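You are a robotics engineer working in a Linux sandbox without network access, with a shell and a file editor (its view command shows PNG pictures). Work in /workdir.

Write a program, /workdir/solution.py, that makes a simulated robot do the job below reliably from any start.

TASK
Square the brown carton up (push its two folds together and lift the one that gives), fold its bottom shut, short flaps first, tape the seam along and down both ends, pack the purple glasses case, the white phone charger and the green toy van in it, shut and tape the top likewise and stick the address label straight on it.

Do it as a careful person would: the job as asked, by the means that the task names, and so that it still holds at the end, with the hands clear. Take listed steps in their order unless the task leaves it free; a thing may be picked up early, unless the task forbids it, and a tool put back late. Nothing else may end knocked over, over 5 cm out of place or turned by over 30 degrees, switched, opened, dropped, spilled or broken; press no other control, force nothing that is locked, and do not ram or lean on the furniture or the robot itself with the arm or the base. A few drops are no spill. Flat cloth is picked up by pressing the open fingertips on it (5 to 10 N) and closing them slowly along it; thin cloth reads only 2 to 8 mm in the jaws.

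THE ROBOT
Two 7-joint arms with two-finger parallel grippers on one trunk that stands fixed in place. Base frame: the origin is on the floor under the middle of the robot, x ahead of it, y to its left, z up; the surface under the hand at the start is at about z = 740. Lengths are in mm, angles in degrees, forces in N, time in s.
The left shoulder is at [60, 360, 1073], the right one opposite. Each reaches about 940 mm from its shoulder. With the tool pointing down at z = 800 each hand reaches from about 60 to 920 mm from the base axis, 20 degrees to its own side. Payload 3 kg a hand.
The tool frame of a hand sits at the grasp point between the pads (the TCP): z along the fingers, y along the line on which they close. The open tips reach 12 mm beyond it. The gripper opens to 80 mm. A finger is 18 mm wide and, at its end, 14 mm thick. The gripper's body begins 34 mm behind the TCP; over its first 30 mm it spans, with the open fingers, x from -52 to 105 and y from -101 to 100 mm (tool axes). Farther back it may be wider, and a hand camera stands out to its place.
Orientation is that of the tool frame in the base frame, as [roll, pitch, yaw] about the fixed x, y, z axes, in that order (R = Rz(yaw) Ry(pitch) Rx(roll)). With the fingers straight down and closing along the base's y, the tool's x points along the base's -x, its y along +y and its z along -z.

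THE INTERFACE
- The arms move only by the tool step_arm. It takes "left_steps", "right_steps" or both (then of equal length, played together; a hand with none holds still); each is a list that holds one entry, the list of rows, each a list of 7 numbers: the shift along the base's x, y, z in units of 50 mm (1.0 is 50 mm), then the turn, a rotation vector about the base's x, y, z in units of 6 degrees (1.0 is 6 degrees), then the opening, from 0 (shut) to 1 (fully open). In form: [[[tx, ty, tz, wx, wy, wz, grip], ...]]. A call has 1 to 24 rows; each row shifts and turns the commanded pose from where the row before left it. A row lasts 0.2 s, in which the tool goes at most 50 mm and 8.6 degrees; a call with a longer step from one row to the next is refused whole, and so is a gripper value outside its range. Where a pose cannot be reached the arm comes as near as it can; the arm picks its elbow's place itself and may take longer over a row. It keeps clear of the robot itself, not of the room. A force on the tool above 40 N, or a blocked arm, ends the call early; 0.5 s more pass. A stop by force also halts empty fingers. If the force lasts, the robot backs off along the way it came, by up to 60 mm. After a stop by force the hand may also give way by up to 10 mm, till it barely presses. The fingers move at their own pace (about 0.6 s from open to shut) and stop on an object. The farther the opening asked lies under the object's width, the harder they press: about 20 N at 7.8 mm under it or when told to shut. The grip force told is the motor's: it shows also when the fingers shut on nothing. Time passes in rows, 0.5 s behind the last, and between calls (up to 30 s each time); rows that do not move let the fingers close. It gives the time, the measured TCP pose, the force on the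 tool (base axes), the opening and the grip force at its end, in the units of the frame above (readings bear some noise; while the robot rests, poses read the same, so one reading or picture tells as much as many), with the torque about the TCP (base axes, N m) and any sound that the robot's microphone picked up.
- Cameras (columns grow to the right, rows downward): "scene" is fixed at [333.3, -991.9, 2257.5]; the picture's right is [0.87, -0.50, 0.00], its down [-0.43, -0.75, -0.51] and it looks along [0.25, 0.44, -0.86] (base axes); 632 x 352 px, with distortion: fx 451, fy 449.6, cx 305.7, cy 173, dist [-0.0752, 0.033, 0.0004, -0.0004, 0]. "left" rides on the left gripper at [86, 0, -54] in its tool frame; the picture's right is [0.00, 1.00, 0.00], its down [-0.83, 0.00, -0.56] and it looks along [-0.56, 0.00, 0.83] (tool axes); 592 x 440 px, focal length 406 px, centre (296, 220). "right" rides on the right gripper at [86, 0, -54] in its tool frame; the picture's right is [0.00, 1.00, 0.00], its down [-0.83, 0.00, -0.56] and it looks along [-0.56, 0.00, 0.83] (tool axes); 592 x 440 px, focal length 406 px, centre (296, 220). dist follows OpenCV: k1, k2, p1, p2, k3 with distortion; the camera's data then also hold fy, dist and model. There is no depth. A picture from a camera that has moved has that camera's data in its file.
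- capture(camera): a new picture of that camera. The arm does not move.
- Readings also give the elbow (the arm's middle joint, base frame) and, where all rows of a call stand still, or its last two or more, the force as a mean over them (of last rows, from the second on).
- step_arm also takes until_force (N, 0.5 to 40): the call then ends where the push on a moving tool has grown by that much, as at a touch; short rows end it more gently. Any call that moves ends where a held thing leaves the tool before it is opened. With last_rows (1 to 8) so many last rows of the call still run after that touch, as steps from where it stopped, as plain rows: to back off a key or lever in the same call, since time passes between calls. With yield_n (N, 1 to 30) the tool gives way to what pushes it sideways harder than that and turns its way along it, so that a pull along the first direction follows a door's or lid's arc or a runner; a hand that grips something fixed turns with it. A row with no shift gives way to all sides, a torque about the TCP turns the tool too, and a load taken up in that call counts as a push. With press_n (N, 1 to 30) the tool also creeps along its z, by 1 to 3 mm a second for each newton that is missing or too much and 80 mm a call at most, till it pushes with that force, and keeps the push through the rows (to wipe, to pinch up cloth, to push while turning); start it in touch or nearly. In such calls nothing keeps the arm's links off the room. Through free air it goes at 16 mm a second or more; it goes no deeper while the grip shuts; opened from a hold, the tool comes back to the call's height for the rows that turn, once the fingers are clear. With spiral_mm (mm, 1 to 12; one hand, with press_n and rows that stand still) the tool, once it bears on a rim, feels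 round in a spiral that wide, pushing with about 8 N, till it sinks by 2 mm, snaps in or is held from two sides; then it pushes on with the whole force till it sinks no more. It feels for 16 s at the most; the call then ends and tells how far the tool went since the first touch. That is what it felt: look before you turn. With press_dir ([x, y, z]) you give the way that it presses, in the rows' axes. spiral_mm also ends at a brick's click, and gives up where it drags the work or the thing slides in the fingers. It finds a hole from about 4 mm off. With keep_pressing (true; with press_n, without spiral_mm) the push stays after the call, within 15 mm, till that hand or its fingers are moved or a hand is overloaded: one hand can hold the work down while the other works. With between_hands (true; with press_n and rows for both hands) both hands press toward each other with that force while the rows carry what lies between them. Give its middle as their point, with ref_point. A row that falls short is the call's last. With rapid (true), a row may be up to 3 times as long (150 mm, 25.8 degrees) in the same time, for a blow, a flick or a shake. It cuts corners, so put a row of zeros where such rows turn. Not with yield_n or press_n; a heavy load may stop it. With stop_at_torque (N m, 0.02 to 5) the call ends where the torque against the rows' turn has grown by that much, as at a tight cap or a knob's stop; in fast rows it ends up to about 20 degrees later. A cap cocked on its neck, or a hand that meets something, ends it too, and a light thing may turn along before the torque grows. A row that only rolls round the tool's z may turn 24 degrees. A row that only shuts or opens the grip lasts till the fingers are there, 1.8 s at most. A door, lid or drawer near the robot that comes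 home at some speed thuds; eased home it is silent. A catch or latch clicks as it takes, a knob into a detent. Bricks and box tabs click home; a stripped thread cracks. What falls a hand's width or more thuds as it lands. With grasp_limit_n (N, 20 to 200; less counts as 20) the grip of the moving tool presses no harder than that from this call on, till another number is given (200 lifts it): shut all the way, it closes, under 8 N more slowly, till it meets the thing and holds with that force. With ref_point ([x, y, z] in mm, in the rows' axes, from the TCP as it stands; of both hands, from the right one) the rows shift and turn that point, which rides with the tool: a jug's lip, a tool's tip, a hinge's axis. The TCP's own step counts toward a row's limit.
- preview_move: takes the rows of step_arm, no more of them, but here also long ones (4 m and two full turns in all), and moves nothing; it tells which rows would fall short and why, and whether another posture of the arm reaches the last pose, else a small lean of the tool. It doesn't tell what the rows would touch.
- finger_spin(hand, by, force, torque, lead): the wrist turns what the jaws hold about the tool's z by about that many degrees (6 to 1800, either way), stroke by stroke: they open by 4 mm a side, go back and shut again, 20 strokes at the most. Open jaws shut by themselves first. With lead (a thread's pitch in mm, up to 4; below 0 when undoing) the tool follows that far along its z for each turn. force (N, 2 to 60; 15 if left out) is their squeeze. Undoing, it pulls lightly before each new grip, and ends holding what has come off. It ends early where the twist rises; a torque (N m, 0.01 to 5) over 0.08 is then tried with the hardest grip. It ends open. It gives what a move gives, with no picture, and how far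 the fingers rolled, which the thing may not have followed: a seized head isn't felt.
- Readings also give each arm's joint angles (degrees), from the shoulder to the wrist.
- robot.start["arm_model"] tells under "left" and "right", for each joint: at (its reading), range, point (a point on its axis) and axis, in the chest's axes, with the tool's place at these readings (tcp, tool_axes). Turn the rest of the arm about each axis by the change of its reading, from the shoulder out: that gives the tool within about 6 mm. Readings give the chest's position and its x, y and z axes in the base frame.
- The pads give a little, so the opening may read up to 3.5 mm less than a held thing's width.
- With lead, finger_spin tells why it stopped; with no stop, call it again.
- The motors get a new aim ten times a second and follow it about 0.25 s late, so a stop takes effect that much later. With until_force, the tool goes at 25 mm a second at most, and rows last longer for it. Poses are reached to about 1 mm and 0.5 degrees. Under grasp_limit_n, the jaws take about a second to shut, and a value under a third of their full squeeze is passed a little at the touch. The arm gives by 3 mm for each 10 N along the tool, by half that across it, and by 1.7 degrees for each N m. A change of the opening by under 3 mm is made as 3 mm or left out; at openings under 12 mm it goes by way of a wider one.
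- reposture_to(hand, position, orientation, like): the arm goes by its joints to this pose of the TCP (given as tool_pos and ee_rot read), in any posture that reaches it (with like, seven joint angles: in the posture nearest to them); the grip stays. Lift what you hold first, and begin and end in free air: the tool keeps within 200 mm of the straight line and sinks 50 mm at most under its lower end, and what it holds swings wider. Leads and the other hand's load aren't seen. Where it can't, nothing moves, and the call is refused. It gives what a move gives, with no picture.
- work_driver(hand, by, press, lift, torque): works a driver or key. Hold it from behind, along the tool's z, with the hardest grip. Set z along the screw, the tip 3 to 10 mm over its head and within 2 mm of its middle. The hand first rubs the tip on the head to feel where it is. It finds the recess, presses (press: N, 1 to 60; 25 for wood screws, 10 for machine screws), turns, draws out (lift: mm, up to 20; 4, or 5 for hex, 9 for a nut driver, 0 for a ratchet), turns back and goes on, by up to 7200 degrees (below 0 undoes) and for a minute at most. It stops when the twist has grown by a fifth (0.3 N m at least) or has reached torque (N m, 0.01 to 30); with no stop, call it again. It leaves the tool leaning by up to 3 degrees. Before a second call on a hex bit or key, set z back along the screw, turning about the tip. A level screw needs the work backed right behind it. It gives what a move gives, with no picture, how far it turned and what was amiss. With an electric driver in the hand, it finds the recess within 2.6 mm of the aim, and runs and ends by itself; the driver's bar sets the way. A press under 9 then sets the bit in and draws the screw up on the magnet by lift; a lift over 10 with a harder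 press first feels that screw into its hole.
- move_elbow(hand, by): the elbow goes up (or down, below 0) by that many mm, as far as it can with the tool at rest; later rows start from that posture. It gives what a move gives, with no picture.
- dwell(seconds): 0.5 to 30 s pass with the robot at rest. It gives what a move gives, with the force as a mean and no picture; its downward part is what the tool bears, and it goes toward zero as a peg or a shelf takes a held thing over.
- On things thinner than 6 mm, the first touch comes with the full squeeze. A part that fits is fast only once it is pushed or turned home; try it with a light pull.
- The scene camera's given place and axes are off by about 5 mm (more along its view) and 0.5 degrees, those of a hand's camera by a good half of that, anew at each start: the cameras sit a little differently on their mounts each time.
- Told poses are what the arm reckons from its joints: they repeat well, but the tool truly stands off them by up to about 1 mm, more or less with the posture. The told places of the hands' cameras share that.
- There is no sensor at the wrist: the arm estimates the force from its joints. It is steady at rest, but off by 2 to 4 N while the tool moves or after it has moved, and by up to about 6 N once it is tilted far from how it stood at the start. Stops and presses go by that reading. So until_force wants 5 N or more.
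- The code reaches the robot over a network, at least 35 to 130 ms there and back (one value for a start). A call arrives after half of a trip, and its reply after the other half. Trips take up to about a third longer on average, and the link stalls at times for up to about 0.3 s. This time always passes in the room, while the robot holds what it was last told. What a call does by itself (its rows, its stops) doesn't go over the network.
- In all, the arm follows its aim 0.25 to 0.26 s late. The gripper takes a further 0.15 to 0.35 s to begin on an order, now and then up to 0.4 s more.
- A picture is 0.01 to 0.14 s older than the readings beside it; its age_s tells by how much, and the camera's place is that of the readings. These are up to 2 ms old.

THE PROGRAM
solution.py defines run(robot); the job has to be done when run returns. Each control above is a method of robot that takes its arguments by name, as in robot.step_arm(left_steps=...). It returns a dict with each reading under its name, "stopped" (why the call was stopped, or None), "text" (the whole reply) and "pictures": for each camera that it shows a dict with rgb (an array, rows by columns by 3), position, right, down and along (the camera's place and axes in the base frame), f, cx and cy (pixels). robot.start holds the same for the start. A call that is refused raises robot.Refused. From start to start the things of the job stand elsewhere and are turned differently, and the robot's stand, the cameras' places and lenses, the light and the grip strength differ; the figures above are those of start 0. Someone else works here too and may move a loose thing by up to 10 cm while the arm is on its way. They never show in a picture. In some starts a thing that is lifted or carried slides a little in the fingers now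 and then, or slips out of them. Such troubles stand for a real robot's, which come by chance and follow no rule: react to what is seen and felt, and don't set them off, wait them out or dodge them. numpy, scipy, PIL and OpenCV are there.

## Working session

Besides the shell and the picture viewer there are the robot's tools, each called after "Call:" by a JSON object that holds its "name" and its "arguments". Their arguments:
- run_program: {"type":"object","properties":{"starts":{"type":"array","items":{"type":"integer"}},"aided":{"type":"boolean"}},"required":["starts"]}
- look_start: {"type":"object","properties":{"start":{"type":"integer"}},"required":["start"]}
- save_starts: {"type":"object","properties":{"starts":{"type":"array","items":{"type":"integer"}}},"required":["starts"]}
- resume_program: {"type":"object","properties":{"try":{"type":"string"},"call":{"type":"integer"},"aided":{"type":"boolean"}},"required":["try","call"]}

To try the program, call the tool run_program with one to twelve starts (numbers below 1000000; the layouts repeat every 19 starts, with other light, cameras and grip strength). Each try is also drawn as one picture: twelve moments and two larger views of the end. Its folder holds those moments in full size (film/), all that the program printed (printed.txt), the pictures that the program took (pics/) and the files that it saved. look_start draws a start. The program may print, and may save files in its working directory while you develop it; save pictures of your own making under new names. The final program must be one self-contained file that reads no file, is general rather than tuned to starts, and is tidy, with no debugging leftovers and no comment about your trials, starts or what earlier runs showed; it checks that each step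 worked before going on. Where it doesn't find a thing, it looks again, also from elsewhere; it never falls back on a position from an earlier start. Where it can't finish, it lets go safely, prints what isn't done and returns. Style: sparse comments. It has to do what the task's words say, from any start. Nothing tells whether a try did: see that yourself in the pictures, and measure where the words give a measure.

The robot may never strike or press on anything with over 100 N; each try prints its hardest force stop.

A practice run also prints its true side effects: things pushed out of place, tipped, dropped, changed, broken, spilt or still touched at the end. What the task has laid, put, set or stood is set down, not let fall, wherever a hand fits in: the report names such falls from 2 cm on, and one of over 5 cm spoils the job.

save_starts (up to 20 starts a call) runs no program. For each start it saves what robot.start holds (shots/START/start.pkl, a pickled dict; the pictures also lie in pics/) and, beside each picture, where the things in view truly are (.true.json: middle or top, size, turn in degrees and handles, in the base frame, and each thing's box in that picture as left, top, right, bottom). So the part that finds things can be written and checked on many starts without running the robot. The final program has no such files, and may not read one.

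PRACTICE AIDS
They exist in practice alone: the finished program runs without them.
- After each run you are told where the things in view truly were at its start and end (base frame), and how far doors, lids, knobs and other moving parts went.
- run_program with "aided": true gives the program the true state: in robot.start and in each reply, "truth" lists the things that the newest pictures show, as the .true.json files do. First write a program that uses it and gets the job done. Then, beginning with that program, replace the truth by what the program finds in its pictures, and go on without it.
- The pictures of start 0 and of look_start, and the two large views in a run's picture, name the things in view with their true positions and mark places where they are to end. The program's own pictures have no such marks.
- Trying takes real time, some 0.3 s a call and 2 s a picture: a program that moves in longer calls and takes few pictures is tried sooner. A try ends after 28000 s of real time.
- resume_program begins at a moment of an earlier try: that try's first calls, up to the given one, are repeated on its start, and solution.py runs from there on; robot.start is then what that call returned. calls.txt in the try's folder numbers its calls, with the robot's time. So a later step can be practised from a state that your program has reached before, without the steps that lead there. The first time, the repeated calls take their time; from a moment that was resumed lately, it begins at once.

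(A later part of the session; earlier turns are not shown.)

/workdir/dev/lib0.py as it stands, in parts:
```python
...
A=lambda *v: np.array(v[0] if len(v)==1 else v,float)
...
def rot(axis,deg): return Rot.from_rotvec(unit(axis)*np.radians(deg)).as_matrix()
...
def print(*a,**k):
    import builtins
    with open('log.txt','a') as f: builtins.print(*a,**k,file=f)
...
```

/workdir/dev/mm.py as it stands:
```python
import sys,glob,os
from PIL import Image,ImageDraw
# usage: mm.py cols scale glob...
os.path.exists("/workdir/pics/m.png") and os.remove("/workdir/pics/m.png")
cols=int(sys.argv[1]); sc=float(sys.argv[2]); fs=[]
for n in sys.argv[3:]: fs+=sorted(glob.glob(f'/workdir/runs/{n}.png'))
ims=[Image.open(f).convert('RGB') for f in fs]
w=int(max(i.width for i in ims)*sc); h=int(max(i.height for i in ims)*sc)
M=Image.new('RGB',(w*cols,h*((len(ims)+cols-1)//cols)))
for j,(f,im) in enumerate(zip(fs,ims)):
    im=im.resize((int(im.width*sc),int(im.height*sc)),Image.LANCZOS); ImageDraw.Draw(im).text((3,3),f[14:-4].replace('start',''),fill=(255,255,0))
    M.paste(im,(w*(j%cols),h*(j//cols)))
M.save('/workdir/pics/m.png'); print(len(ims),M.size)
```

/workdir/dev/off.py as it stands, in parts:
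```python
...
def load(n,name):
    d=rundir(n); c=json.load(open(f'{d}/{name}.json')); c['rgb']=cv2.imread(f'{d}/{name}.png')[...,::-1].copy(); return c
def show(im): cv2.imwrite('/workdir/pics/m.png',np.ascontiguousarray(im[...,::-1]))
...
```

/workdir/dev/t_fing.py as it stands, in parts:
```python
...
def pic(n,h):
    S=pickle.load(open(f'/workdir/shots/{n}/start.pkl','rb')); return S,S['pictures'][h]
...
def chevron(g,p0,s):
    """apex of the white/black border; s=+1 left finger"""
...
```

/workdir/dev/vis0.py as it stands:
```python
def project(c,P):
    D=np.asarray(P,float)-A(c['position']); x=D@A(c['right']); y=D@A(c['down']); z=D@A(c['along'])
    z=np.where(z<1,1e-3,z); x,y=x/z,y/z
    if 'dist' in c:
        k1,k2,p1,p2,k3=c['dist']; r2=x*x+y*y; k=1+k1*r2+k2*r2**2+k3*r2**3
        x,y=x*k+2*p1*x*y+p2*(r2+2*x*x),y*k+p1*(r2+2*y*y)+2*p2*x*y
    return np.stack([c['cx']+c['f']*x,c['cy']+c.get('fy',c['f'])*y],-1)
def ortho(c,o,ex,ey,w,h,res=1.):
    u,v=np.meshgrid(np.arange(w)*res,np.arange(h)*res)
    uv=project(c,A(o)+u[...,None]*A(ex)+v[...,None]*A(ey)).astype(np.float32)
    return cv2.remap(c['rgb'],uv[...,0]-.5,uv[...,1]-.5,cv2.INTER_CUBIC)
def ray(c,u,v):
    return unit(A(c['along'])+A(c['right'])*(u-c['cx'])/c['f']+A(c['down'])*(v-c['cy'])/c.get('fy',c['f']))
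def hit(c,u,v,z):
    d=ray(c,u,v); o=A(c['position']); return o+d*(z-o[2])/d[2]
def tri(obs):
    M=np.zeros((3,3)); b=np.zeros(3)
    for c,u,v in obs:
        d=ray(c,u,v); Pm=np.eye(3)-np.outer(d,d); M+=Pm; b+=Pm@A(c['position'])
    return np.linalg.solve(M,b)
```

```bash
cd /workdir; for r in 031 033 034; do echo == $r; cat runs/${r}_start9/log.txt | cut -c1-200; done; tail -3 runs/034_start9/calls.txt | cut -c1-200; grep -n "t=2[01][0-9]\|21[0-9]\." runs/034_start9/calls.txt | cut -c1-120 | tail
```

```text
== 031
 t39.1 L [ 559  197 1049] [-1.3  1.  -0.4] R [ 580 -296  948] [0.5 0.  2.2]  W=20.4 f [ 736. -185.  742.] -90.0
pinch t47.8 L [ 559  197 1049] [-0.4 -0.4  0.7] R [ 634 -335  856] [-0.4 -1.   1.7] bbf=-15 ftf=2 ltf=-2 W=2.0 f [ 732. -177.  789.] -91.0
up t51.9 L [ 559  197 1049] [ 0.1 -0.9 -0.3] R [ 700 -304 1022] [ 1.  -0.4  1.3] bbf=-3 W=29.1 f [ 617. -169.  898.] -90.0
down t55.7 L [ 559  197 1049] [ 0.1 -0.7  0.5] R [ 702 -175  992] [1.7 0.2 0.8]  W=26.7 f [621. -34. 876.] -90.0
free t58.7 L [ 559  197 1048] [ 0.3 -0.7  0.3] R [ 701 -175 1056] [-0.1  0.4  2. ]  W=26.7 f [621. -34. 876.] -90.0
pinch t64.1 L [675 -15 988] [-1.2  0.3  1.8] R [ 646 -205  988] [1.1 0.2 1.6]  W=26.8 f [620. -34. 876.] -90.0
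135 t69.2 L [729  19 992] [-2.6  0.2  1.4] R [ 591 -240  992] [2.9 0.9 0.2] lbf=-5 rbf=-5 W=134.5 f [ 579. -142.  880.] -112.0
90 t71.2 L [689  19 988] [-0.8 -1.9 -1.2] R [ 632 -238  988] [1.6 0.2 0.1] lbf=-6 rbf=-6 W=90.2 f [ 573. -111.  877.] -90.0
splay t76.0 L [690  45 980] [ 0.   0.4 -1.6] R [ 631 -232  989] [ 0.5 -0.7  1.4] lbf=-30 W=90.0 f [ 573. -110.  876.] -90.0
90 t81.0 L [689  45 980] [-1.3  2.1 -1.1] R [ 632 -158  938] [ 1.9 -2.   6. ] lbf=-29 rbf=89 W=89.2 f [ 573. -109.  876.] -90.0
deep t84.9 L [689  43 980] [-2.  -4.  -2.9] R [ 632 -206  888] [-0.8  1.2  3.8] lbf=-31 rbf=165 W=89.8 f [ 574. -113.  876.] -89.0
rest t88.9 L [689  44 980] [-1.1 -0.3 -1.7] R [ 632 -212 1051] [1.2 0.7 1. ] lbf=-30 rbf=88 W=88.1 f [ 576. -111.  877.] -88.0
near t95.2 L [689  44 980] [-1.  -0.8 -0.9] R [ 573 -205  992] [2.2 0.  0.7] lbf=-30 rbf=88 W=89.9 f [ 573. -111.  876.] -90.0
90 t102.0 L [688 -65 938] [-0.9 -1.7  4.3] R [ 573 -205  992] [ 1.9 -0.9  0.6] lbf=88 rbf=88 W=87.7 f [ 573. -111.  876.] -91.0
deep t105.9 L [688 -16 887] [-1.3 -4.2  1.3] R [ 573 -204  993] [1.5 3.3 1.2] lbf=159 rbf=88 W=92.1 f [ 571. -108.  878.] -89.0
rest t110.0 L [ 688   -8 1051] [-1.1  0.1  0.3] R [ 573 -205  992] [ 1.  -0.2  0.8] lbf=85 rbf=88 W=87.7 f [ 573. -110.  877.] -90.0
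regrip t116.8 L [ 621  149 1059] [-1.8 -0.3 -0.4] R [ 573 -110  991] [-0.3  0.3 -0.2] lbf=85 rbf=88 W=87.7 f [ 573. -110.  876.] -90.0
swung t121.9 L [ 621  149 1059] [ 0.  -0.3 -0.1] R [ 640 -197  991] [0.1 0.2 4.6] lbf=85 rbf=88 W=87.7 f [ 640. -197.  876.] 0.0
off t125.9 L [640  24 999] [-1.3 -0.6 -1.5] R [ 640 -197  991] [0.6 1.1 5.2] lbf=85 rbf=88 W=87.7 f [ 640. -197.  876.] 0.0
F20 t128.5 L [642 -28 995] [-1.1  5.1 -0.2] R [ 640 -199  991] [-0.4 -5.5  6.3] bbf=14 fbf=3 lbf=85 rbf=88 W=87.9 f [ 640. -200.  876.] 0.0
F t131.0 L [641 -66 947] [-0.3 -1.   6.9] R [ 640 -197  991] [ 0.8 -1.1  5.1] bbf=85 btf=3 lbf=89 rbf=90 W=87.9 f [ 640. -198.  876.] 0.0
press t131.8 L [641 -66 943] [-0.4 -0.9  6.1] R [ 640 -197  991] [ 0.8 -1.1  5. ] bbf=90 btf=3 lbf=90 rbf=90 W=87.9 f [ 640. -198.  876.] 0.0
off t138.4 L [641 -66 943] [-0.5 -2.2  6.2] R [ 640 -244  998] [ 1.2 -0.3  1.6] bbf=90 btf=3 lbf=90 rbf=90 W=87.9 f [ 640. -198.  876.] 0.0
N t142.5 L [641 -65 943] [-1.7 -0.5  4.9] R [ 641 -155  945] [ 4.1 -3.1  8.2] bbf=90 btf=4 fbf=88 ftf=2 lbf=90 rbf=90 W=87.9 f [ 640. -197.  876.] 0.0
rest t144.7 L [ 640  -58 1019] [-0.8 -1.5 -1.4] R [ 640 -162 1019] [ 2.3 -0.3  1.1] bbf=53 btf=2 fbf=44 lbf=89 rbf=89 W=87.7 f [ 639. -195.  876.] 0.0
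hold t152.1 L [ 561 -111  948] [-1.4  0.1 10.2] R [ 639 -410 1072] [1.6 1.  1.2] bbf=82 btf=2 fbf=80 lbf=90 rbf=90 W=87.7 f [ 639. -195.  876.] 0.0
hold t153.2 L [ 561 -111  943] [-0.3 -1.2  9.6] R [ 639 -410 1072] [1.6 1.  1.2] bbf=87 fbf=86 ftf=2 lbf=90 rbf=90 W=87.7 f [ 639. -196.  876.] 0.0
== 033
near t168.1 L [ 561 -111  942] [ 0.  -1.4  8.3] R [ 846 -110 1050] [ 3.3 -2.  -3.5] bbf=88 fbf=87 ftf=2 lbf=90 rbf=90 W=87.7 f [ 639. -196.  876.] 0.0
    T [-0.4, 0.44, 0.21] 22.1 []
on t169.7 L [ 561 -111  942] [-0.6 -1.   8.2] R [ 832 -110 1048] [ 8.1 -0.1 -4. ] bbf=88 fbf=87 ftf=2 lbf=90 rbf=90 W=87.7 f [ 639. -196.  877.] 0.0
    T [-0.48, -0.09, 0.27] 22.1 []
edge t173.9 L [ 561 -111  942] [-0.1 -0.5  8.2] R [ 811 -109 1121] [ 4.4  1.  -5.3] bbf=88 fbf=87 ftf=2 lbf=90 rbf=90 W=87.7 f [ 639. -196.  876.] 0.0
    T [0.01, 0.3, 0.25] 22.1 []
   note: ['heard: rip']
over t177.2 L [ 561 -110  940] [ 0.2 -0.9  5.5] R [ 764 -109 1124] [4.4 0.  1.5] bbf=90 fbf=90 lbf=90 rbf=90 W=87.7 f [ 639. -196.  876.] 0.0
    T [-0.01, 0.49, 0.22] 22.1 []
   note: ['heard: rip']
top t179.4 L [ 561 -110  940] [ 0.6 -0.5  5. ] R [ 720 -109 1125] [ 3.5 -0.3  4.2] bbf=90 fbf=90 lbf=90 rbf=90 W=87.7 f [ 639. -195.  876.] 0.0
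    T [-0.14, 0.36, 0.0] 22.1 []
side t187.1 L [640 -45 943] [-4.9  0.5 22.3] R [ 720 -109 1125] [ 4.  -2.   4.8] bbf=90 fbf=90 ftf=2 lbf=90 rbf=90 W=87.7 f [ 639. -197.  876.] 0.0
    T [-0.4, 0.64, 0.15] 22.1 []
   note: ['heard: rip, rip']
   note: ['heard: rip']
mid t194.6 L [640 -45 943] [-4.8 -1.  22.4] R [ 505 -109 1060] [ 4.8 -1.   2.3] bbf=90 fbf=90 ftf=3 lbf=90 rbf=90 W=87.7 f [ 639. -198.  876.] 0.0
    T [-0.18, -0.05, 0.21] 22.2 []
   note: ['heard: rip, rip']
end t197.8 L [640 -45 943] [-4.9 -0.5 22.6] R [ 389 -109 1060] [5.2 0.8 1.2] bbf=90 fbf=90 ftf=3 lbf=90 rbf=90 W=87.7 f [ 639. -198.  876.] 0.0
    T [-0.16, -0.32, 0.13] 22.2 []
   note: ['heard: rip']
round t202.0 L [640 -45 943] [-5.2 -0.1 22.9] R [ 346 -109 1012] [ 1.5 -1.2 -6.2] bbf=90 fbf=90 ftf=3 lbf=90 rbf=90 W=87.7 f [ 639. -198.  876.] 0.0
    T [-0.03, 0.82, 0.19] 22.1 []
down t205.2 L [640 -45 943] [-4.6 -0.6 22.5] R [ 346 -109  942] [ 1.4  0.7 -5.6] bbf=90 fbf=90 ftf=3 lbf=90 rbf=90 W=87.7 f [ 639. -198.  876.] 0.0
    T [-0.24, 0.72, 0.1] 22.1 []
35 t208.7 L [640 -45 943] [-5.3 -0.7 22.9] R [ 380 -109  988] [ 0.1  0.7 -4.8] bbf=90 fbf=90 ftf=3 lbf=90 rbf=90 W=87.7 f [ 639. -198.  876.] 0.0
    T [-0.06, 1.05, -0.04] 22.1 []
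50 t211.1 L [642 -45 943] [-0.8 -2.2 21. ] R [ 416 -108 1018] [-5.9 -1.9 -1.4] bbf=90 fbf=90 ftf=2 lbf=90 rbf=90 W=87.7 f [ 643. -197.  876.] 0.0
    T [-0.35, 1.15, 0.04] 22.1 []
58 t212.5 L [644 -43 943] [ 5.1 -2.3 20.7] R [ 435 -107 1031] [-15.1   0.6   9.3] bbf=90 fbf=90 lbf=90 rbf=90 W=87.8 f [ 646. -195.  876.] 1.0
    T [-0.32, 1.06, -0.06] 22.2 []
66 t214.0 L [644 -43 943] [ 6.  -1.6 20.2] R [ 454 -106 1043] [-20.3  -1.7  23.2] bbf=90 fbf=90 lbf=90 rbf=90 W=88.4 f [ 649. -195.  876.] 1.0
    T [-0.36, 1.24, 0.13] 22.7 []
   stopped: stopped in row 4 (right hand): the force on the tool passed its limit at 45 N (the readings are from after the stop); the commande
HALT t215.6 L [645 -43 943] [-0.3 -2.3  1.4] R [ 474 -103 1052] [ 1.4  0.9 -0.9] bbf=90 fbf=91 lbf=98 rbf=94 W=88.9 f [ 652. -196.  876.] 1.0
== 034
   note: ['heard: rip']
down t204.3 L [641 -45 943] [-1.2 -2.4 22.4] R [ 347 -110  971] [-2.7 -0.3 -3.5] bbf=90 fbf=90 ftf=2 lbf=90 rbf=90 W=87.7 f [ 642. -197.  876.] 0.0
    T [-0.33, 1.07, 0.16] 22.1 []
35 t206.9 L [641 -45 943] [-1.4 -1.7 22.5] R [ 382 -110 1018] [ 0.  -0.4 -4.2] bbf=90 fbf=90 ftf=2 lbf=90 rbf=90 W=87.7 f [ 642. -197.  876.] 0.0
    T [-0.19, 0.98, 0.04] 22.1 []
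45 t208.8 L [641 -45 943] [-1.7 -1.8 22.6] R [ 407 -110 1038] [-0.7  0.4 -5.1] bbf=90 fbf=90 ftf=2 lbf=90 rbf=90 W=87.7 f [ 642. -197.  876.] 0.0
    T [-0.2, 0.97, -0.07] 22.1 []
   note: ['heard: snap']
50 t210.0 L [641 -45 943] [-1.3 -2.6 22.1] R [ 420 -110 1046] [-0.3 -0.3 -4.9] bbf=90 fbf=90 ftf=2 lbf=90 rbf=90 W=87.7 f [ 642. -197.  876.] 0.0
    T [-0.31, 0.79, 0.03] 22.1 []
55 t211.2 L [641 -45 943] [-1.5 -2.3 22.4] R [ 432 -110 1054] [-0.5 -2.1 -4.1] bbf=90 fbf=90 ftf=2 lbf=90 rbf=90 W=87.7 f [ 642. -197.  876.] 0.0
    T [-0.34, 1.11, -0.04] 22.1 []
60 t212.4 L [641 -45 943] [-1.4 -2.1 22.5] R [ 444 -110 1059] [-1.7 -0.2 -3.3] bbf=90 fbf=90 ftf=2 lbf=90 rbf=90 W=87.7 f [ 642. -197.  876.] 0.0
    T [-0.37, 1.15, -0.04] 22.1 []
draw t213.8 L [641 -45 943] [-1.5 -2.  22.6] R [ 445 -110 1054] [-0.4  0.7 -4.8] bbf=90 fbf=90 ftf=2 lbf=90 rbf=90 W=87.7 f [ 642. -197.  876.] 0.0
    T [-0.22, 1.0, 0.01] 22.1 []
away t216.1 L [641 -45 943] [-1.7 -1.6 22.7] R [ 407 -111 1054] [ 4.6 -0.5 -5.6] bbf=90 fbf=90 ftf=2 lbf=90 rbf=90 W=87.7 f [ 642. -197.  876.] 0.0
    T [-0.09, 0.49, 0.37] 22.1 []
away t219.7 L [641 -45 943] [-0.5 -1.5 22.4] R [ 338 -111 1040] [ 4.3  0.8 -5.9] bbf=90 fbf=90 ftf=2 lbf=90 rbf=90 W=87.7 f [ 642. -197.  876.] 0.0
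    T [-0.15, 0.68, 0.28] 22.1 []
look t226.5 L [458  28 952] [-1.6 -3.4 -2.3] R [ 339 -111 1040] [ 3.4  1.1 -5.6] bbf=90 btf=2 fbf=90 lbf=90 rbf=90 W=87.7 f [ 640. -189.  876.] 0.0
    T [-0.19, 0.59, 0.07] 22.1 []
82 225.3 s step_arm
83 226.5 s step_arm
84 226.7 s capture
74:74 210.0 s step_arm
75:75 211.2 s step_arm
76:76 212.4 s step_arm
77:77 212.6 s capture
78:78 213.8 s step_arm
79:79 216.1 s step_arm
80:80 219.7 s step_arm
81:81 219.9 s capture
```

```bash
cd /workdir; for r in 037_start5 037_start11; do echo == $r; cat runs/$r/log.txt | cut -c1-260; done; python3 dev/mm.py 4 0.5 '037_start5/a[0-9]' '037_start5/b[01]'
```

```text
== 037_start5
a0 t6.2 [823.7  56.3 824.8] [-0.4  2.9  1.7] 35.6 {'centre': [875.0, 55.0, 815.0], 'size': [76.0, 114.0, 0.0], 'yaw': -90.0, 'tilt': 0, 'foot_top_z': [814.0, 816.0]}
a1 t8.7 [824.8  55.7 835.1] [-2.1  5.3 16.6] 3.1 {'centre': [872.0, 55.0, 835.0], 'size': [76.0, 114.0, 0.0], 'yaw': -89.0, 'tilt': 34, 'foot_top_z': [815.0, 855.0]}
a2 t10.5 [815.3  55.6 842.8] [3.3 3.5 5.9] 0.3 {'centre': [834.0, 54.0, 853.0], 'size': [76.0, 114.0, 0.0], 'yaw': -90.0, 'tilt': 85, 'foot_top_z': [815.0, 891.0]}
a3 t12.9 [798.7  56.3 883.8] [ 1.2  1.9 -0.4] 0.3 {'centre': [847.0, 55.0, 848.0], 'size': [76.0, 114.0, 0.0], 'yaw': -90.0, 'tilt': 35, 'foot_top_z': [815.0, 881.0]}
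off t15.5 [763.2  56.1 964.5] [2.7 2.3 0.8] 0.3 {'centre': [800.0, 55.0, 916.0], 'size': [76.0, 114.0, 0.0], 'yaw': -90.0, 'tilt': 55, 'foot_top_z': [871.0, 962.0]}
a4 t20.3 [ 611.7 -129.7  852.9] [ 0.5  0.9 -0.3] 0.3 {'centre': [644.0, -131.0, 801.0], 'size': [76.0, 114.0, 0.0], 'yaw': -90.0, 'tilt': 59, 'foot_top_z': [752.0, 849.0]}
a5 t22.2 [ 612.4 -129.1  822.4] [1.4 1.8 4.1] 0.3 {'centre': [651.0, -130.0, 785.0], 'size': [76.0, 114.0, 0.0], 'yaw': -90.0, 'tilt': 68, 'foot_top_z': [750.0, 820.0]}
a6 t24.0 [ 612.5 -129.   797. ] [0.1 3.4 2.7] 0.3 {'centre': [662.0, -130.0, 772.0], 'size': [76.0, 114.0, 0.0], 'yaw': -90.0, 'tilt': 19, 'foot_top_z': [750.0, 794.0]}
a7 t25.5 [ 612.6 -129.4  783.3] [-2.7  4.  10. ] 0.3 {'centre': [664.0, -132.0, 765.0], 'size': [76.0, 114.0, 0.0], 'yaw': -90.0, 'tilt': 2, 'foot_top_z': [748.0, 781.0]}
a8 t28.1 [ 613.  -129.1  783.4] [0.1 3.6 1.1] 14.3 {'centre': [661.0, -132.0, 763.0], 'size': [76.0, 114.0, 0.0], 'yaw': -90.0, 'tilt': 2, 'foot_top_z': [748.0, 778.0]}
a9 t30.2 [ 587.1 -129.1  780.6] [2.2 1.4 0.4] 14.3 {'centre': [639.0, -128.0, 762.0], 'size': [76.0, 114.0, 0.0], 'yaw': -87.0, 'tilt': 15, 'foot_top_z': [748.0, 775.0]}
b0 t32.6 [ 567.2 -129.1  841.2] [ 1.2  2.7 -0.8] 14.3 {'centre': [592.0, -127.0, 797.0], 'size': [76.0, 114.0, 0.0], 'yaw': -83.0, 'tilt': 82, 'foot_top_z': [759.0, 835.0]}
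   stopped: stopped in row 16 (left hand): the held thing left the tool; the commanded pose is now the measured one
HALT t36.7 L [ 682 -128  777] [1.4 0.  0.6] R [ 641 -277  866] [ 2.4 -3.5  1.9]  W=6.5 f [ 737. -186.  742.] -5.142764557884242
== 037_start11
a0 t6.5 [832.1 102.  823.4] [-1.1 -1.5  0. ] 35.8 {'centre': [885.0, 97.0, 815.0], 'size': [76.0, 114.0, 0.0], 'yaw': -96.0, 'tilt': 0, 'foot_top_z': [814.0, 816.0]}
a1 t8.9 [834.3 101.4 834.2] [-2.7 -0.7 13.5] 0.8 {'centre': [887.0, 96.0, 825.0], 'size': [76.0, 114.0, 0.0], 'yaw': -96.0, 'tilt': 0, 'foot_top_z': [815.0, 835.0]}
a2 t10.7 [822.4 103.2 838.5] [-0.4 -2.3  0.2] 0.3 {'centre': [876.0, 98.0, 827.0], 'size': [76.0, 114.0, 0.0], 'yaw': -96.0, 'tilt': 2, 'foot_top_z': [815.0, 839.0]}
a3 t13.0 [806.8 104.6 883.5] [-0.5 -1.9 -0.1] 0.3 {'centre': [852.0, 101.0, 849.0], 'size': [76.0, 114.0, 0.0], 'yaw': -96.0, 'tilt': 39, 'foot_top_z': [815.0, 884.0]}
off t15.5 [771.3 108.  962.6] [-0.6 -1.4 -0.6] 0.3 {'centre': [812.0, 105.0, 923.0], 'size': [76.0, 114.0, 0.0], 'yaw': -96.0, 'tilt': 47, 'foot_top_z': [884.0, 963.0]}
a4 t20.6 [ 610.8 -130.7  853.4] [ 0.  -1.9  0.4] 0.3 {'centre': [638.0, -130.0, 804.0], 'size': [76.0, 114.0, 0.0], 'yaw': -90.0, 'tilt': 63, 'foot_top_z': [754.0, 854.0]}
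a5 t22.6 [ 611.4 -129.7  823.2] [ 0.5 -1.2  1.9] 0.3 {'centre': [653.0, -129.0, 788.0], 'size': [76.0, 114.0, 0.0], 'yaw': -90.0, 'tilt': 39, 'foot_top_z': [752.0, 824.0]}
a6 t24.3 [ 611.2 -130.1  798.1] [-1.1 -1.3  1. ] 0.3 {'centre': [658.0, -130.0, 775.0], 'size': [76.0, 114.0, 0.0], 'yaw': -90.0, 'tilt': 23, 'foot_top_z': [752.0, 799.0]}
a7 t25.8 [ 611.2 -130.8  783. ] [-2.4  0.5  8.9] 0.3 {'centre': [660.0, -130.0, 768.0], 'size': [76.0, 114.0, 0.0], 'yaw': -90.0, 'tilt': 0, 'foot_top_z': [751.0, 784.0]}
a8 t28.2 [ 611.2 -131.   783. ] [-1.  -1.6  1.2] 14.3 {'centre': [656.0, -131.0, 766.0], 'size': [76.0, 114.0, 0.0], 'yaw': -90.0, 'tilt': 2, 'foot_top_z': [750.0, 781.0]}
a9 t30.3 [ 585.9 -130.4  781.8] [ 0.5 -0.8  0.8] 14.3 {'centre': [635.0, -125.0, 765.0], 'size': [76.0, 114.0, 0.0], 'yaw': -85.0, 'tilt': 19, 'foot_top_z': [750.0, 780.0]}
b0 t32.7 [ 565.5 -130.   841.7] [ 0.7 -1.  -0.8] 14.3 {'centre': [598.0, -117.0, 795.0], 'size': [76.0, 114.0, 0.0], 'yaw': -73.0, 'tilt': 49, 'foot_top_z': [752.0, 837.0]}
   stopped: stopped in row 16 (left hand): the force on the tool passed its limit at 40 N (the readings are from after the stop); the commande
HALT t36.9 L [ 680 -130  793] [ 0.5 -0.2  1.2] R [ 641 -277  865] [-3.4  0.2  0.2]  W=2.0 f [ 569. -120.  742.] -76.66075109663659
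11 (1184, 660)
```

View /workdir/pics/m.png

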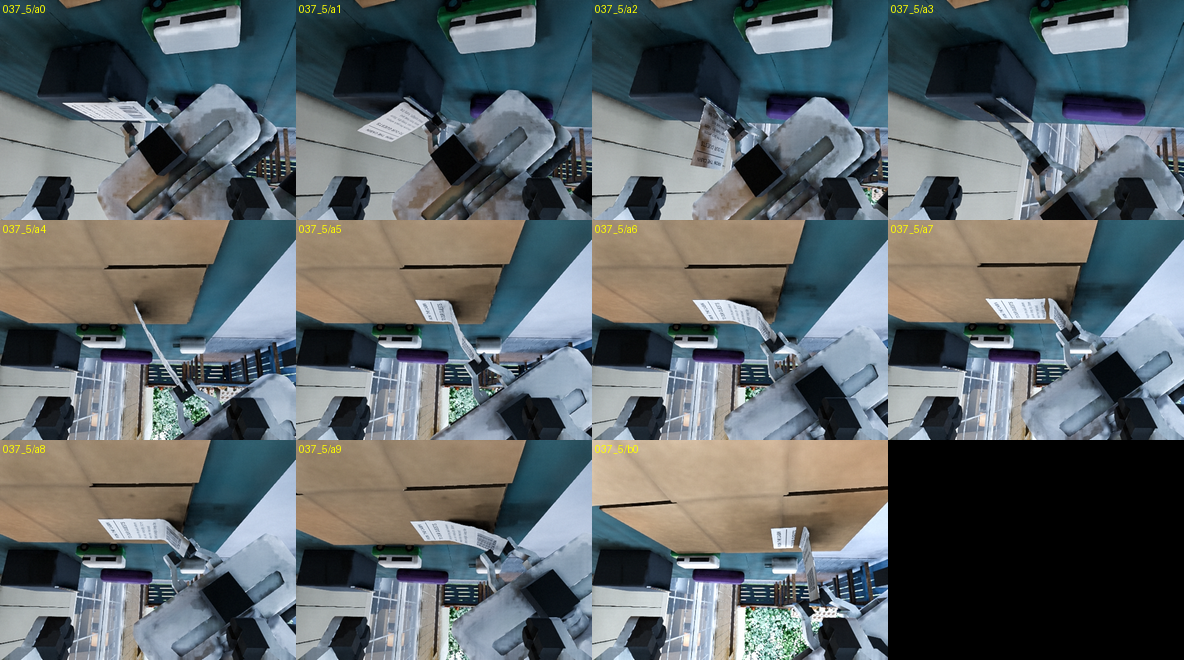

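```bash
cd /workdir; python3 dev/t_fing.py | cut -c1-150 | head -12; python3 - <<'E'
exec(open('dev/off.py').read())
exec(open('dev/lay.py').read().split("if __name__")[0])
for st in (19,22,26,32,33,35):
    out=[]
    for n in ('L1','R1','R2'):
        d=f'/workdir/runs/035_start{st}/{n}'; c=json.load(open(d+'.json')); c['rgb']=cv2.imread(d+'.png')[...,::-1].copy()
        hsv=cv2.cvtColor(cv2.GaussianBlur(c['rgb'],(0,0),1.5).astype(np.float32)/255,cv2.COLOR_RGB2HSV)
        def s(tag,P):
            u,v=project(c,P).astype(int)
            if 0<=u<592 and 0<=v<330: out.append('%s %d/%.2f/%.2f'%(tag,*hsv[v,u]))
        T=c['truth']
        for k,t in T.items():
            if 'centre' in t and 'carton' not in k and 'gun' not in k and n=='L1': s(k.split()[-1],A(t['centre'])+Z*t['size'][2]/2)
            if 'gun' in k and n=='R2':
                G=rot(Z,t['yaw']); s('hub',A(t['centre'])+G@A(34,30,26)); s('roll',A(t['centre'])+G@A(34,55,26)); s('hand',A(t['centre'])+G@A(-90,-18,15))
        if n=='R1': s('cart',(720,-300,750))
        if n=='R2': s('tab',(600,-750,740))
    print(st,*out,sep=' | ')
E
```

```text
0 l [ 584.4  177.6 1084.1] [ 85.8  -0.9 -53.3] [-0.562, -0.001, 0.827] 406.1 296.0 220.0 [ 60.7 384.4] [523.2 383.5] 117 165 80.0 False
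0 r [ 585.7 -347.2 1043.3] [ 85.4   0.  -53. ] [-0.562, -0.001, 0.827] 406.1 296.0 220.0 [ 42.  416.2] [560.3 415.3] 68 126 80.0 False
1 l [ 604.6  202.3 1041.6] [ 86.1  -0.8 -53. ] [-0.563, -0.001, 0.827] 406.1 296.0 220.0 [ 67.5 381.2] [539.2 383.1] 116 145 79.9 False
1 r [ 559.6 -312.5 1075.6] [ 84.9   0.  -52.6] [-0.562, -0.0, 0.827] 406.1 296.0 220.0 [ 74.1 379.1] [508.  379.8] 86 139 79.9 False
2 l [ 632.3  242.6 1053.8] [ 86.9  -0.5 -53.6] [-0.562, 0.001, 0.827] 406.1 296.0 220.0 [ 63.3 396.8] [521.9 398.2] 127 154 80.1 False
2 r [ 529.6 -315.1 1023.2] [ 86.2  -0.3 -53.5] [-0.563, -0.0, 0.826] 406.1 296.0 220.0 [ 83.1 395.9] [542.6 394.4] 136 156 80.1 False
3 l [ 540.7  148.8 1004.4] [ 86.1   0.8 -53.1] [-0.563, 0.0, 0.827] 406.1 296.0 220.0 [ 54.8 385.9] [539.3 385.7] 155 142 80.0 False
3 r [ 543.9 -231.7 1007.8] [ 86.7   0.2 -53. ] [-0.563, 0.001, 0.827] 406.1 296.0 220.0 [ 65.2 391.7] [535.  391.9] 158 157 80.0 False
4 l [ 523.2  163.1 1022.2] [ 87.3  -0.  -53.3] [-0.562, 0.002, 0.827] 406.1 296.0 220.0 [ 67.1 376.8] [517.9 377.8] 141 140 79.9 False
4 r [ 519.7 -326.6 1009.9] [ 86.7  -0.7 -53.2] [-0.562, 0.002, 0.827] 406.1 296.0 220.0 [ 65.5 389. ] [518.7 389.3] 117 155 79.9 False
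5 l [ 643.4  201.  1016.3] [ 86.4   1.  -52.8] [-0.563, 0.001, 0.826] 406.1 296.0 220.0 [ 73.3 379.7] [514.4 378.4] 94 112 80.1 False
5 r [ 481.9 -297.5 1020.5] [ 87.3  -0.1 -52.7] [-0.563, 0.001, 0.827] 406.1 296.0 220.0 [ 67.8 407.4] [536.8 410.1] 138 157 80.1 False
19 | case 270/0.55/0.44 | charger 34/0.03/0.82 | van 29/0.03/0.83 | cart 29/0.44/0.75 | hub 6/0.95/0.82 | roll 36/0.98/0.81 | hand 3/0.74/0.92 | tab 193/0.34/0.66
22 | case 259/0.60/0.39 | charger 240/0.04/0.75 | van 232/0.04/0.75 | cart 31/0.28/0.55 | hub 0/0.96/0.49 | roll 38/0.97/0.57 | hand 357/0.70/0.62 | tab 201/0.53/0.55
26 | case 256/0.55/0.49 | charger 214/0.03/0.82 | van 210/0.02/0.78 | cart 32/0.29/0.58 | hub 4/0.89/0.65 | roll 38/0.91/0.67 | hand 0/0.61/0.75 | tab 199/0.41/0.68
32 | case 252/0.55/0.60 | charger 266/0.04/0.91 | van 266/0.04/0.91 | label 263/0.04/0.91 | cart 26/0.27/0.68 | hub 1/0.83/0.76 | roll 33/0.73/0.79 | hand 359/0.61/0.86 | tab 202/0.32/0.73
33 | case 254/0.55/0.56 | charger 210/0.12/0.92 | cart 28/0.34/0.65 | hand 4/0.81/0.77 | tab 196/0.31/0.59
35 | case 257/0.57/0.42 | charger 215/0.08/0.82 | van 213/0.10/0.81 | cart 29/0.37/0.56 | hub 4/0.87/0.73 | roll 36/0.83/0.63 | hand 0/0.70/0.72 | tab 196/0.40/0.57
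```

```bash
cd /workdir; cat > dev/t_mask.py <<'E'
exec(open('dev/off.py').read())
def cls(rgb):
    hsv=cv2.cvtColor(cv2.GaussianBlur(rgb,(0,0),1).astype(np.float32)/255,cv2.COLOR_RGB2HSV); h,s,v=hsv.transpose(2,0,1)
    o=np.zeros_like(rgb)
    def m(a,b,s0,s1,v0): return ((h-a)%360<=(b-a))&(s>=s0)&(s<=s1)&(v>=v0)
    o[m(165,228,.2,1,.08)]=(0,90,110)
    o[m(0,360,0,.2,.3)]=(255,255,255)
    o[m(12,50,.14,.62,.15)]=(200,150,90)
    o[m(235,300,.3,1,.08)]=(150,0,220)
    o[m(90,165,.35,1,.08)]=(0,220,0)
    o[m(-20,14,.4,1,.15)]=(255,0,0)
    return o
fs=sys.argv[2:]; n=int(sys.argv[1]); ims=[]
for f in fs:
    for g in sorted(glob.glob(f'/workdir/runs/{f}.png')):
        im=cv2.imread(g)[...,::-1].copy(); ims.append(cv2.resize(np.hstack([im,cls(im)]),None,fx=.4,fy=.4,interpolation=cv2.INTER_AREA))
while len(ims)%n: ims.append(ims[0]*0)
show(np.vstack([np.hstack(ims[i:i+n]) for i in range(0,len(ims),n)]))
E
python3 dev/t_mask.py 3 '035*/I1' '035*/I2' '035*/L1'
```

```text
(no output)
```

View /workdir/pics/m.png

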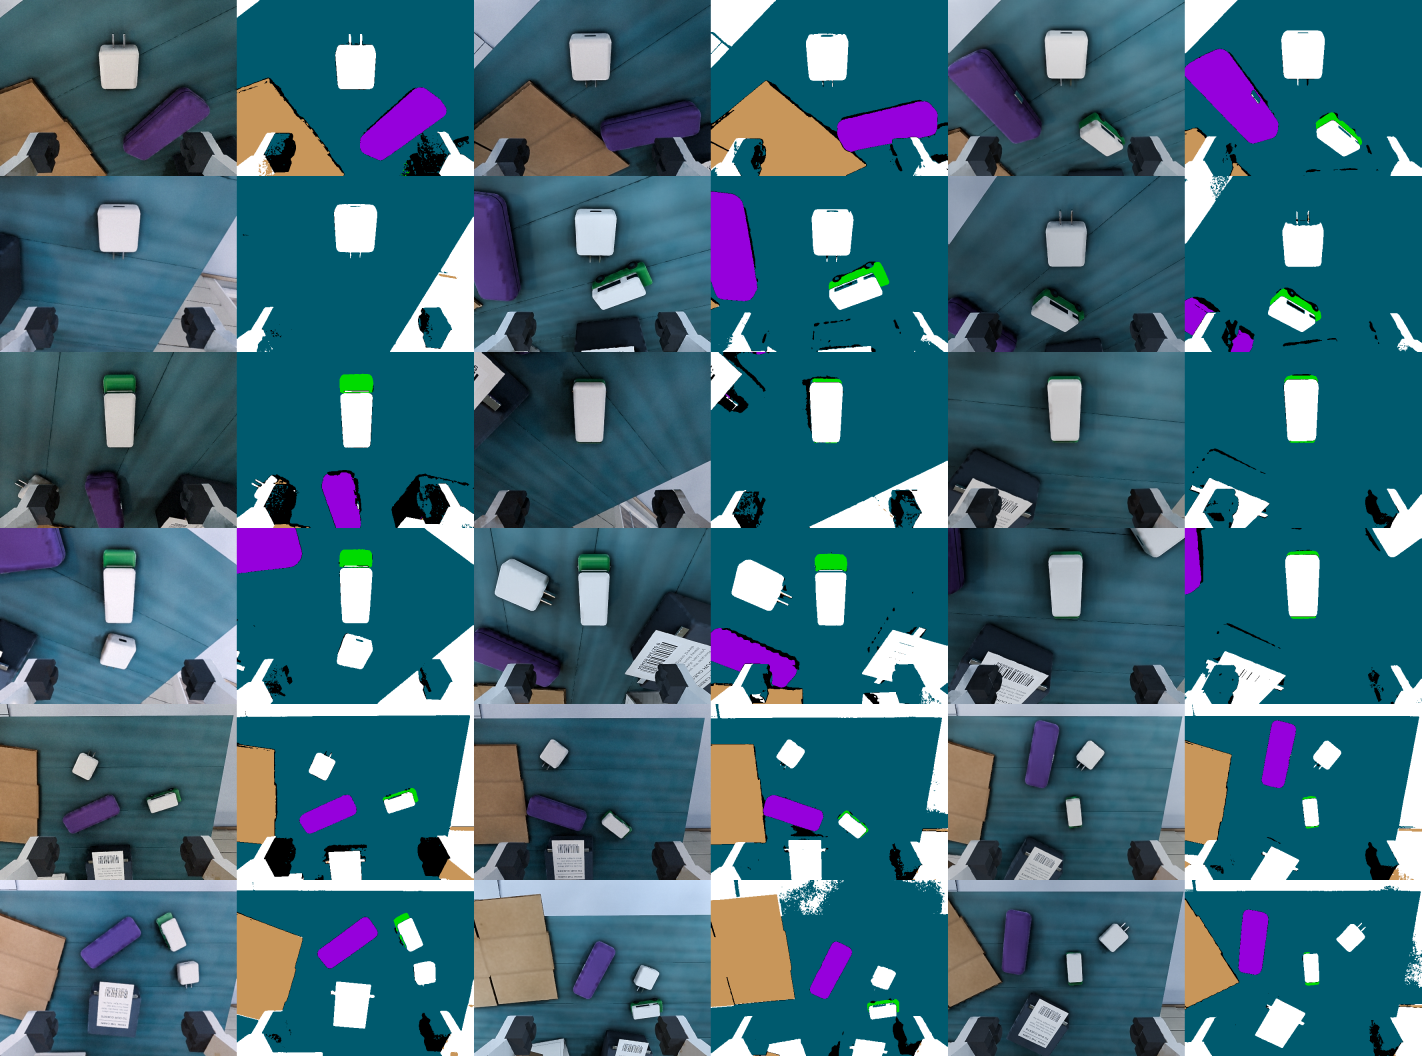

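```bash
cd /workdir; cat > dev/t_wb.py <<'E'
exec(open('dev/t_fing.py').read().split("if __name__")[0])
ims=[]
for n in range(19):
    for h in('left','right'):
        S,c=pic(n,h); rgb=np.float32(c['rgb']); g=rgb.mean(2)
        a,_=chevron(g,A(56,390),1); b,_=chevron(g,A(536,390),-1)
        W=[rgb[int(p[1])-6:int(p[1])+7,int(p[0])-s*10-3:int(p[0])-s*10+4].reshape(-1,3).mean(0) for p,s in((a,1),(b,-1))]
        w=np.mean(W,0); x=cv2.GaussianBlur(rgb/w*w.mean(),(0,0),1)/255
        hs=cv2.cvtColor(np.float32(x),cv2.COLOR_RGB2HSV)
        def med(m): return np.median(hs[m],0).round(2).tolist() if m.sum()>200 else None
        H,Sa,V=hs.transpose(2,0,1)
        if h=='left': print(n,(W[0]/W[0].mean()).round(2).tolist(),(W[1]/W[1].mean()).round(2).tolist(),int(w.mean()))
        if h=='left' or n<5: ims.append(cv2.resize(np.uint8(np.clip(x,0,1)*255),None,fx=.33,fy=.33,interpolation=cv2.INTER_AREA))
show(np.vstack([np.hstack(ims[i:i+6]) for i in range(0,24,6)]))
E
python3 dev/t_wb.py
```

```text
0 [0.9800000190734863, 1.0, 1.0199999809265137] [0.9800000190734863, 1.0, 1.0199999809265137] 200
1 [1.0, 0.9900000095367432, 1.0] [0.9900000095367432, 0.9900000095367432, 1.0099999904632568] 185
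2 [0.9200000166893005, 1.0099999904632568, 1.0700000524520874] [0.9200000166893005, 1.0099999904632568, 1.0700000524520874] 209
3 [0.9599999785423279, 1.0099999904632568, 1.0299999713897705] [0.9599999785423279, 1.0099999904632568, 1.0299999713897705] 201
4 [0.949999988079071, 1.0, 1.0499999523162842] [0.9399999976158142, 1.0, 1.059999942779541] 196
5 [0.9300000071525574, 1.0, 1.0700000524520874] [0.9200000166893005, 1.0, 1.0800000429153442] 178
6 [0.9300000071525574, 0.9900000095367432, 1.0800000429153442] [0.9100000262260437, 0.9900000095367432, 1.100000023841858] 170
7 [0.9100000262260437, 1.0099999904632568, 1.0800000429153442] [0.9100000262260437, 1.0099999904632568, 1.0800000429153442] 182
8 [0.949999988079071, 0.9900000095367432, 1.059999942779541] [0.9399999976158142, 0.9900000095367432, 1.0700000524520874] 184
9 [0.9700000286102295, 1.0, 1.0299999713897705] [0.9700000286102295, 1.0, 1.0299999713897705] 235
10 [0.9100000262260437, 1.0099999904632568, 1.0800000429153442] [0.8999999761581421, 1.0099999904632568, 1.090000033378601] 185
11 [0.9599999785423279, 1.0, 1.0399999618530273] [0.9599999785423279, 0.9900000095367432, 1.0499999523162842] 189
12 [0.9300000071525574, 1.0, 1.0700000524520874] [0.9200000166893005, 1.0, 1.0800000429153442] 184
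13 [0.9599999785423279, 1.0, 1.0399999618530273] [0.9599999785423279, 1.0, 1.0499999523162842] 182
14 [0.949999988079071, 0.9900000095367432, 1.059999942779541] [0.949999988079071, 0.9900000095367432, 1.059999942779541] 217
15 [0.9700000286102295, 1.0, 1.0399999618530273] [0.9599999785423279, 1.0, 1.0399999618530273] 196
16 [0.9200000166893005, 1.0, 1.0800000429153442] [0.9100000262260437, 1.0, 1.090000033378601] 206
17 [0.9100000262260437, 1.0, 1.100000023841858] [0.8999999761581421, 1.0, 1.1100000143051147] 191
18 [0.9599999785423279, 1.0, 1.0399999618530273] [0.949999988079071, 1.0, 1.059999942779541] 175
```

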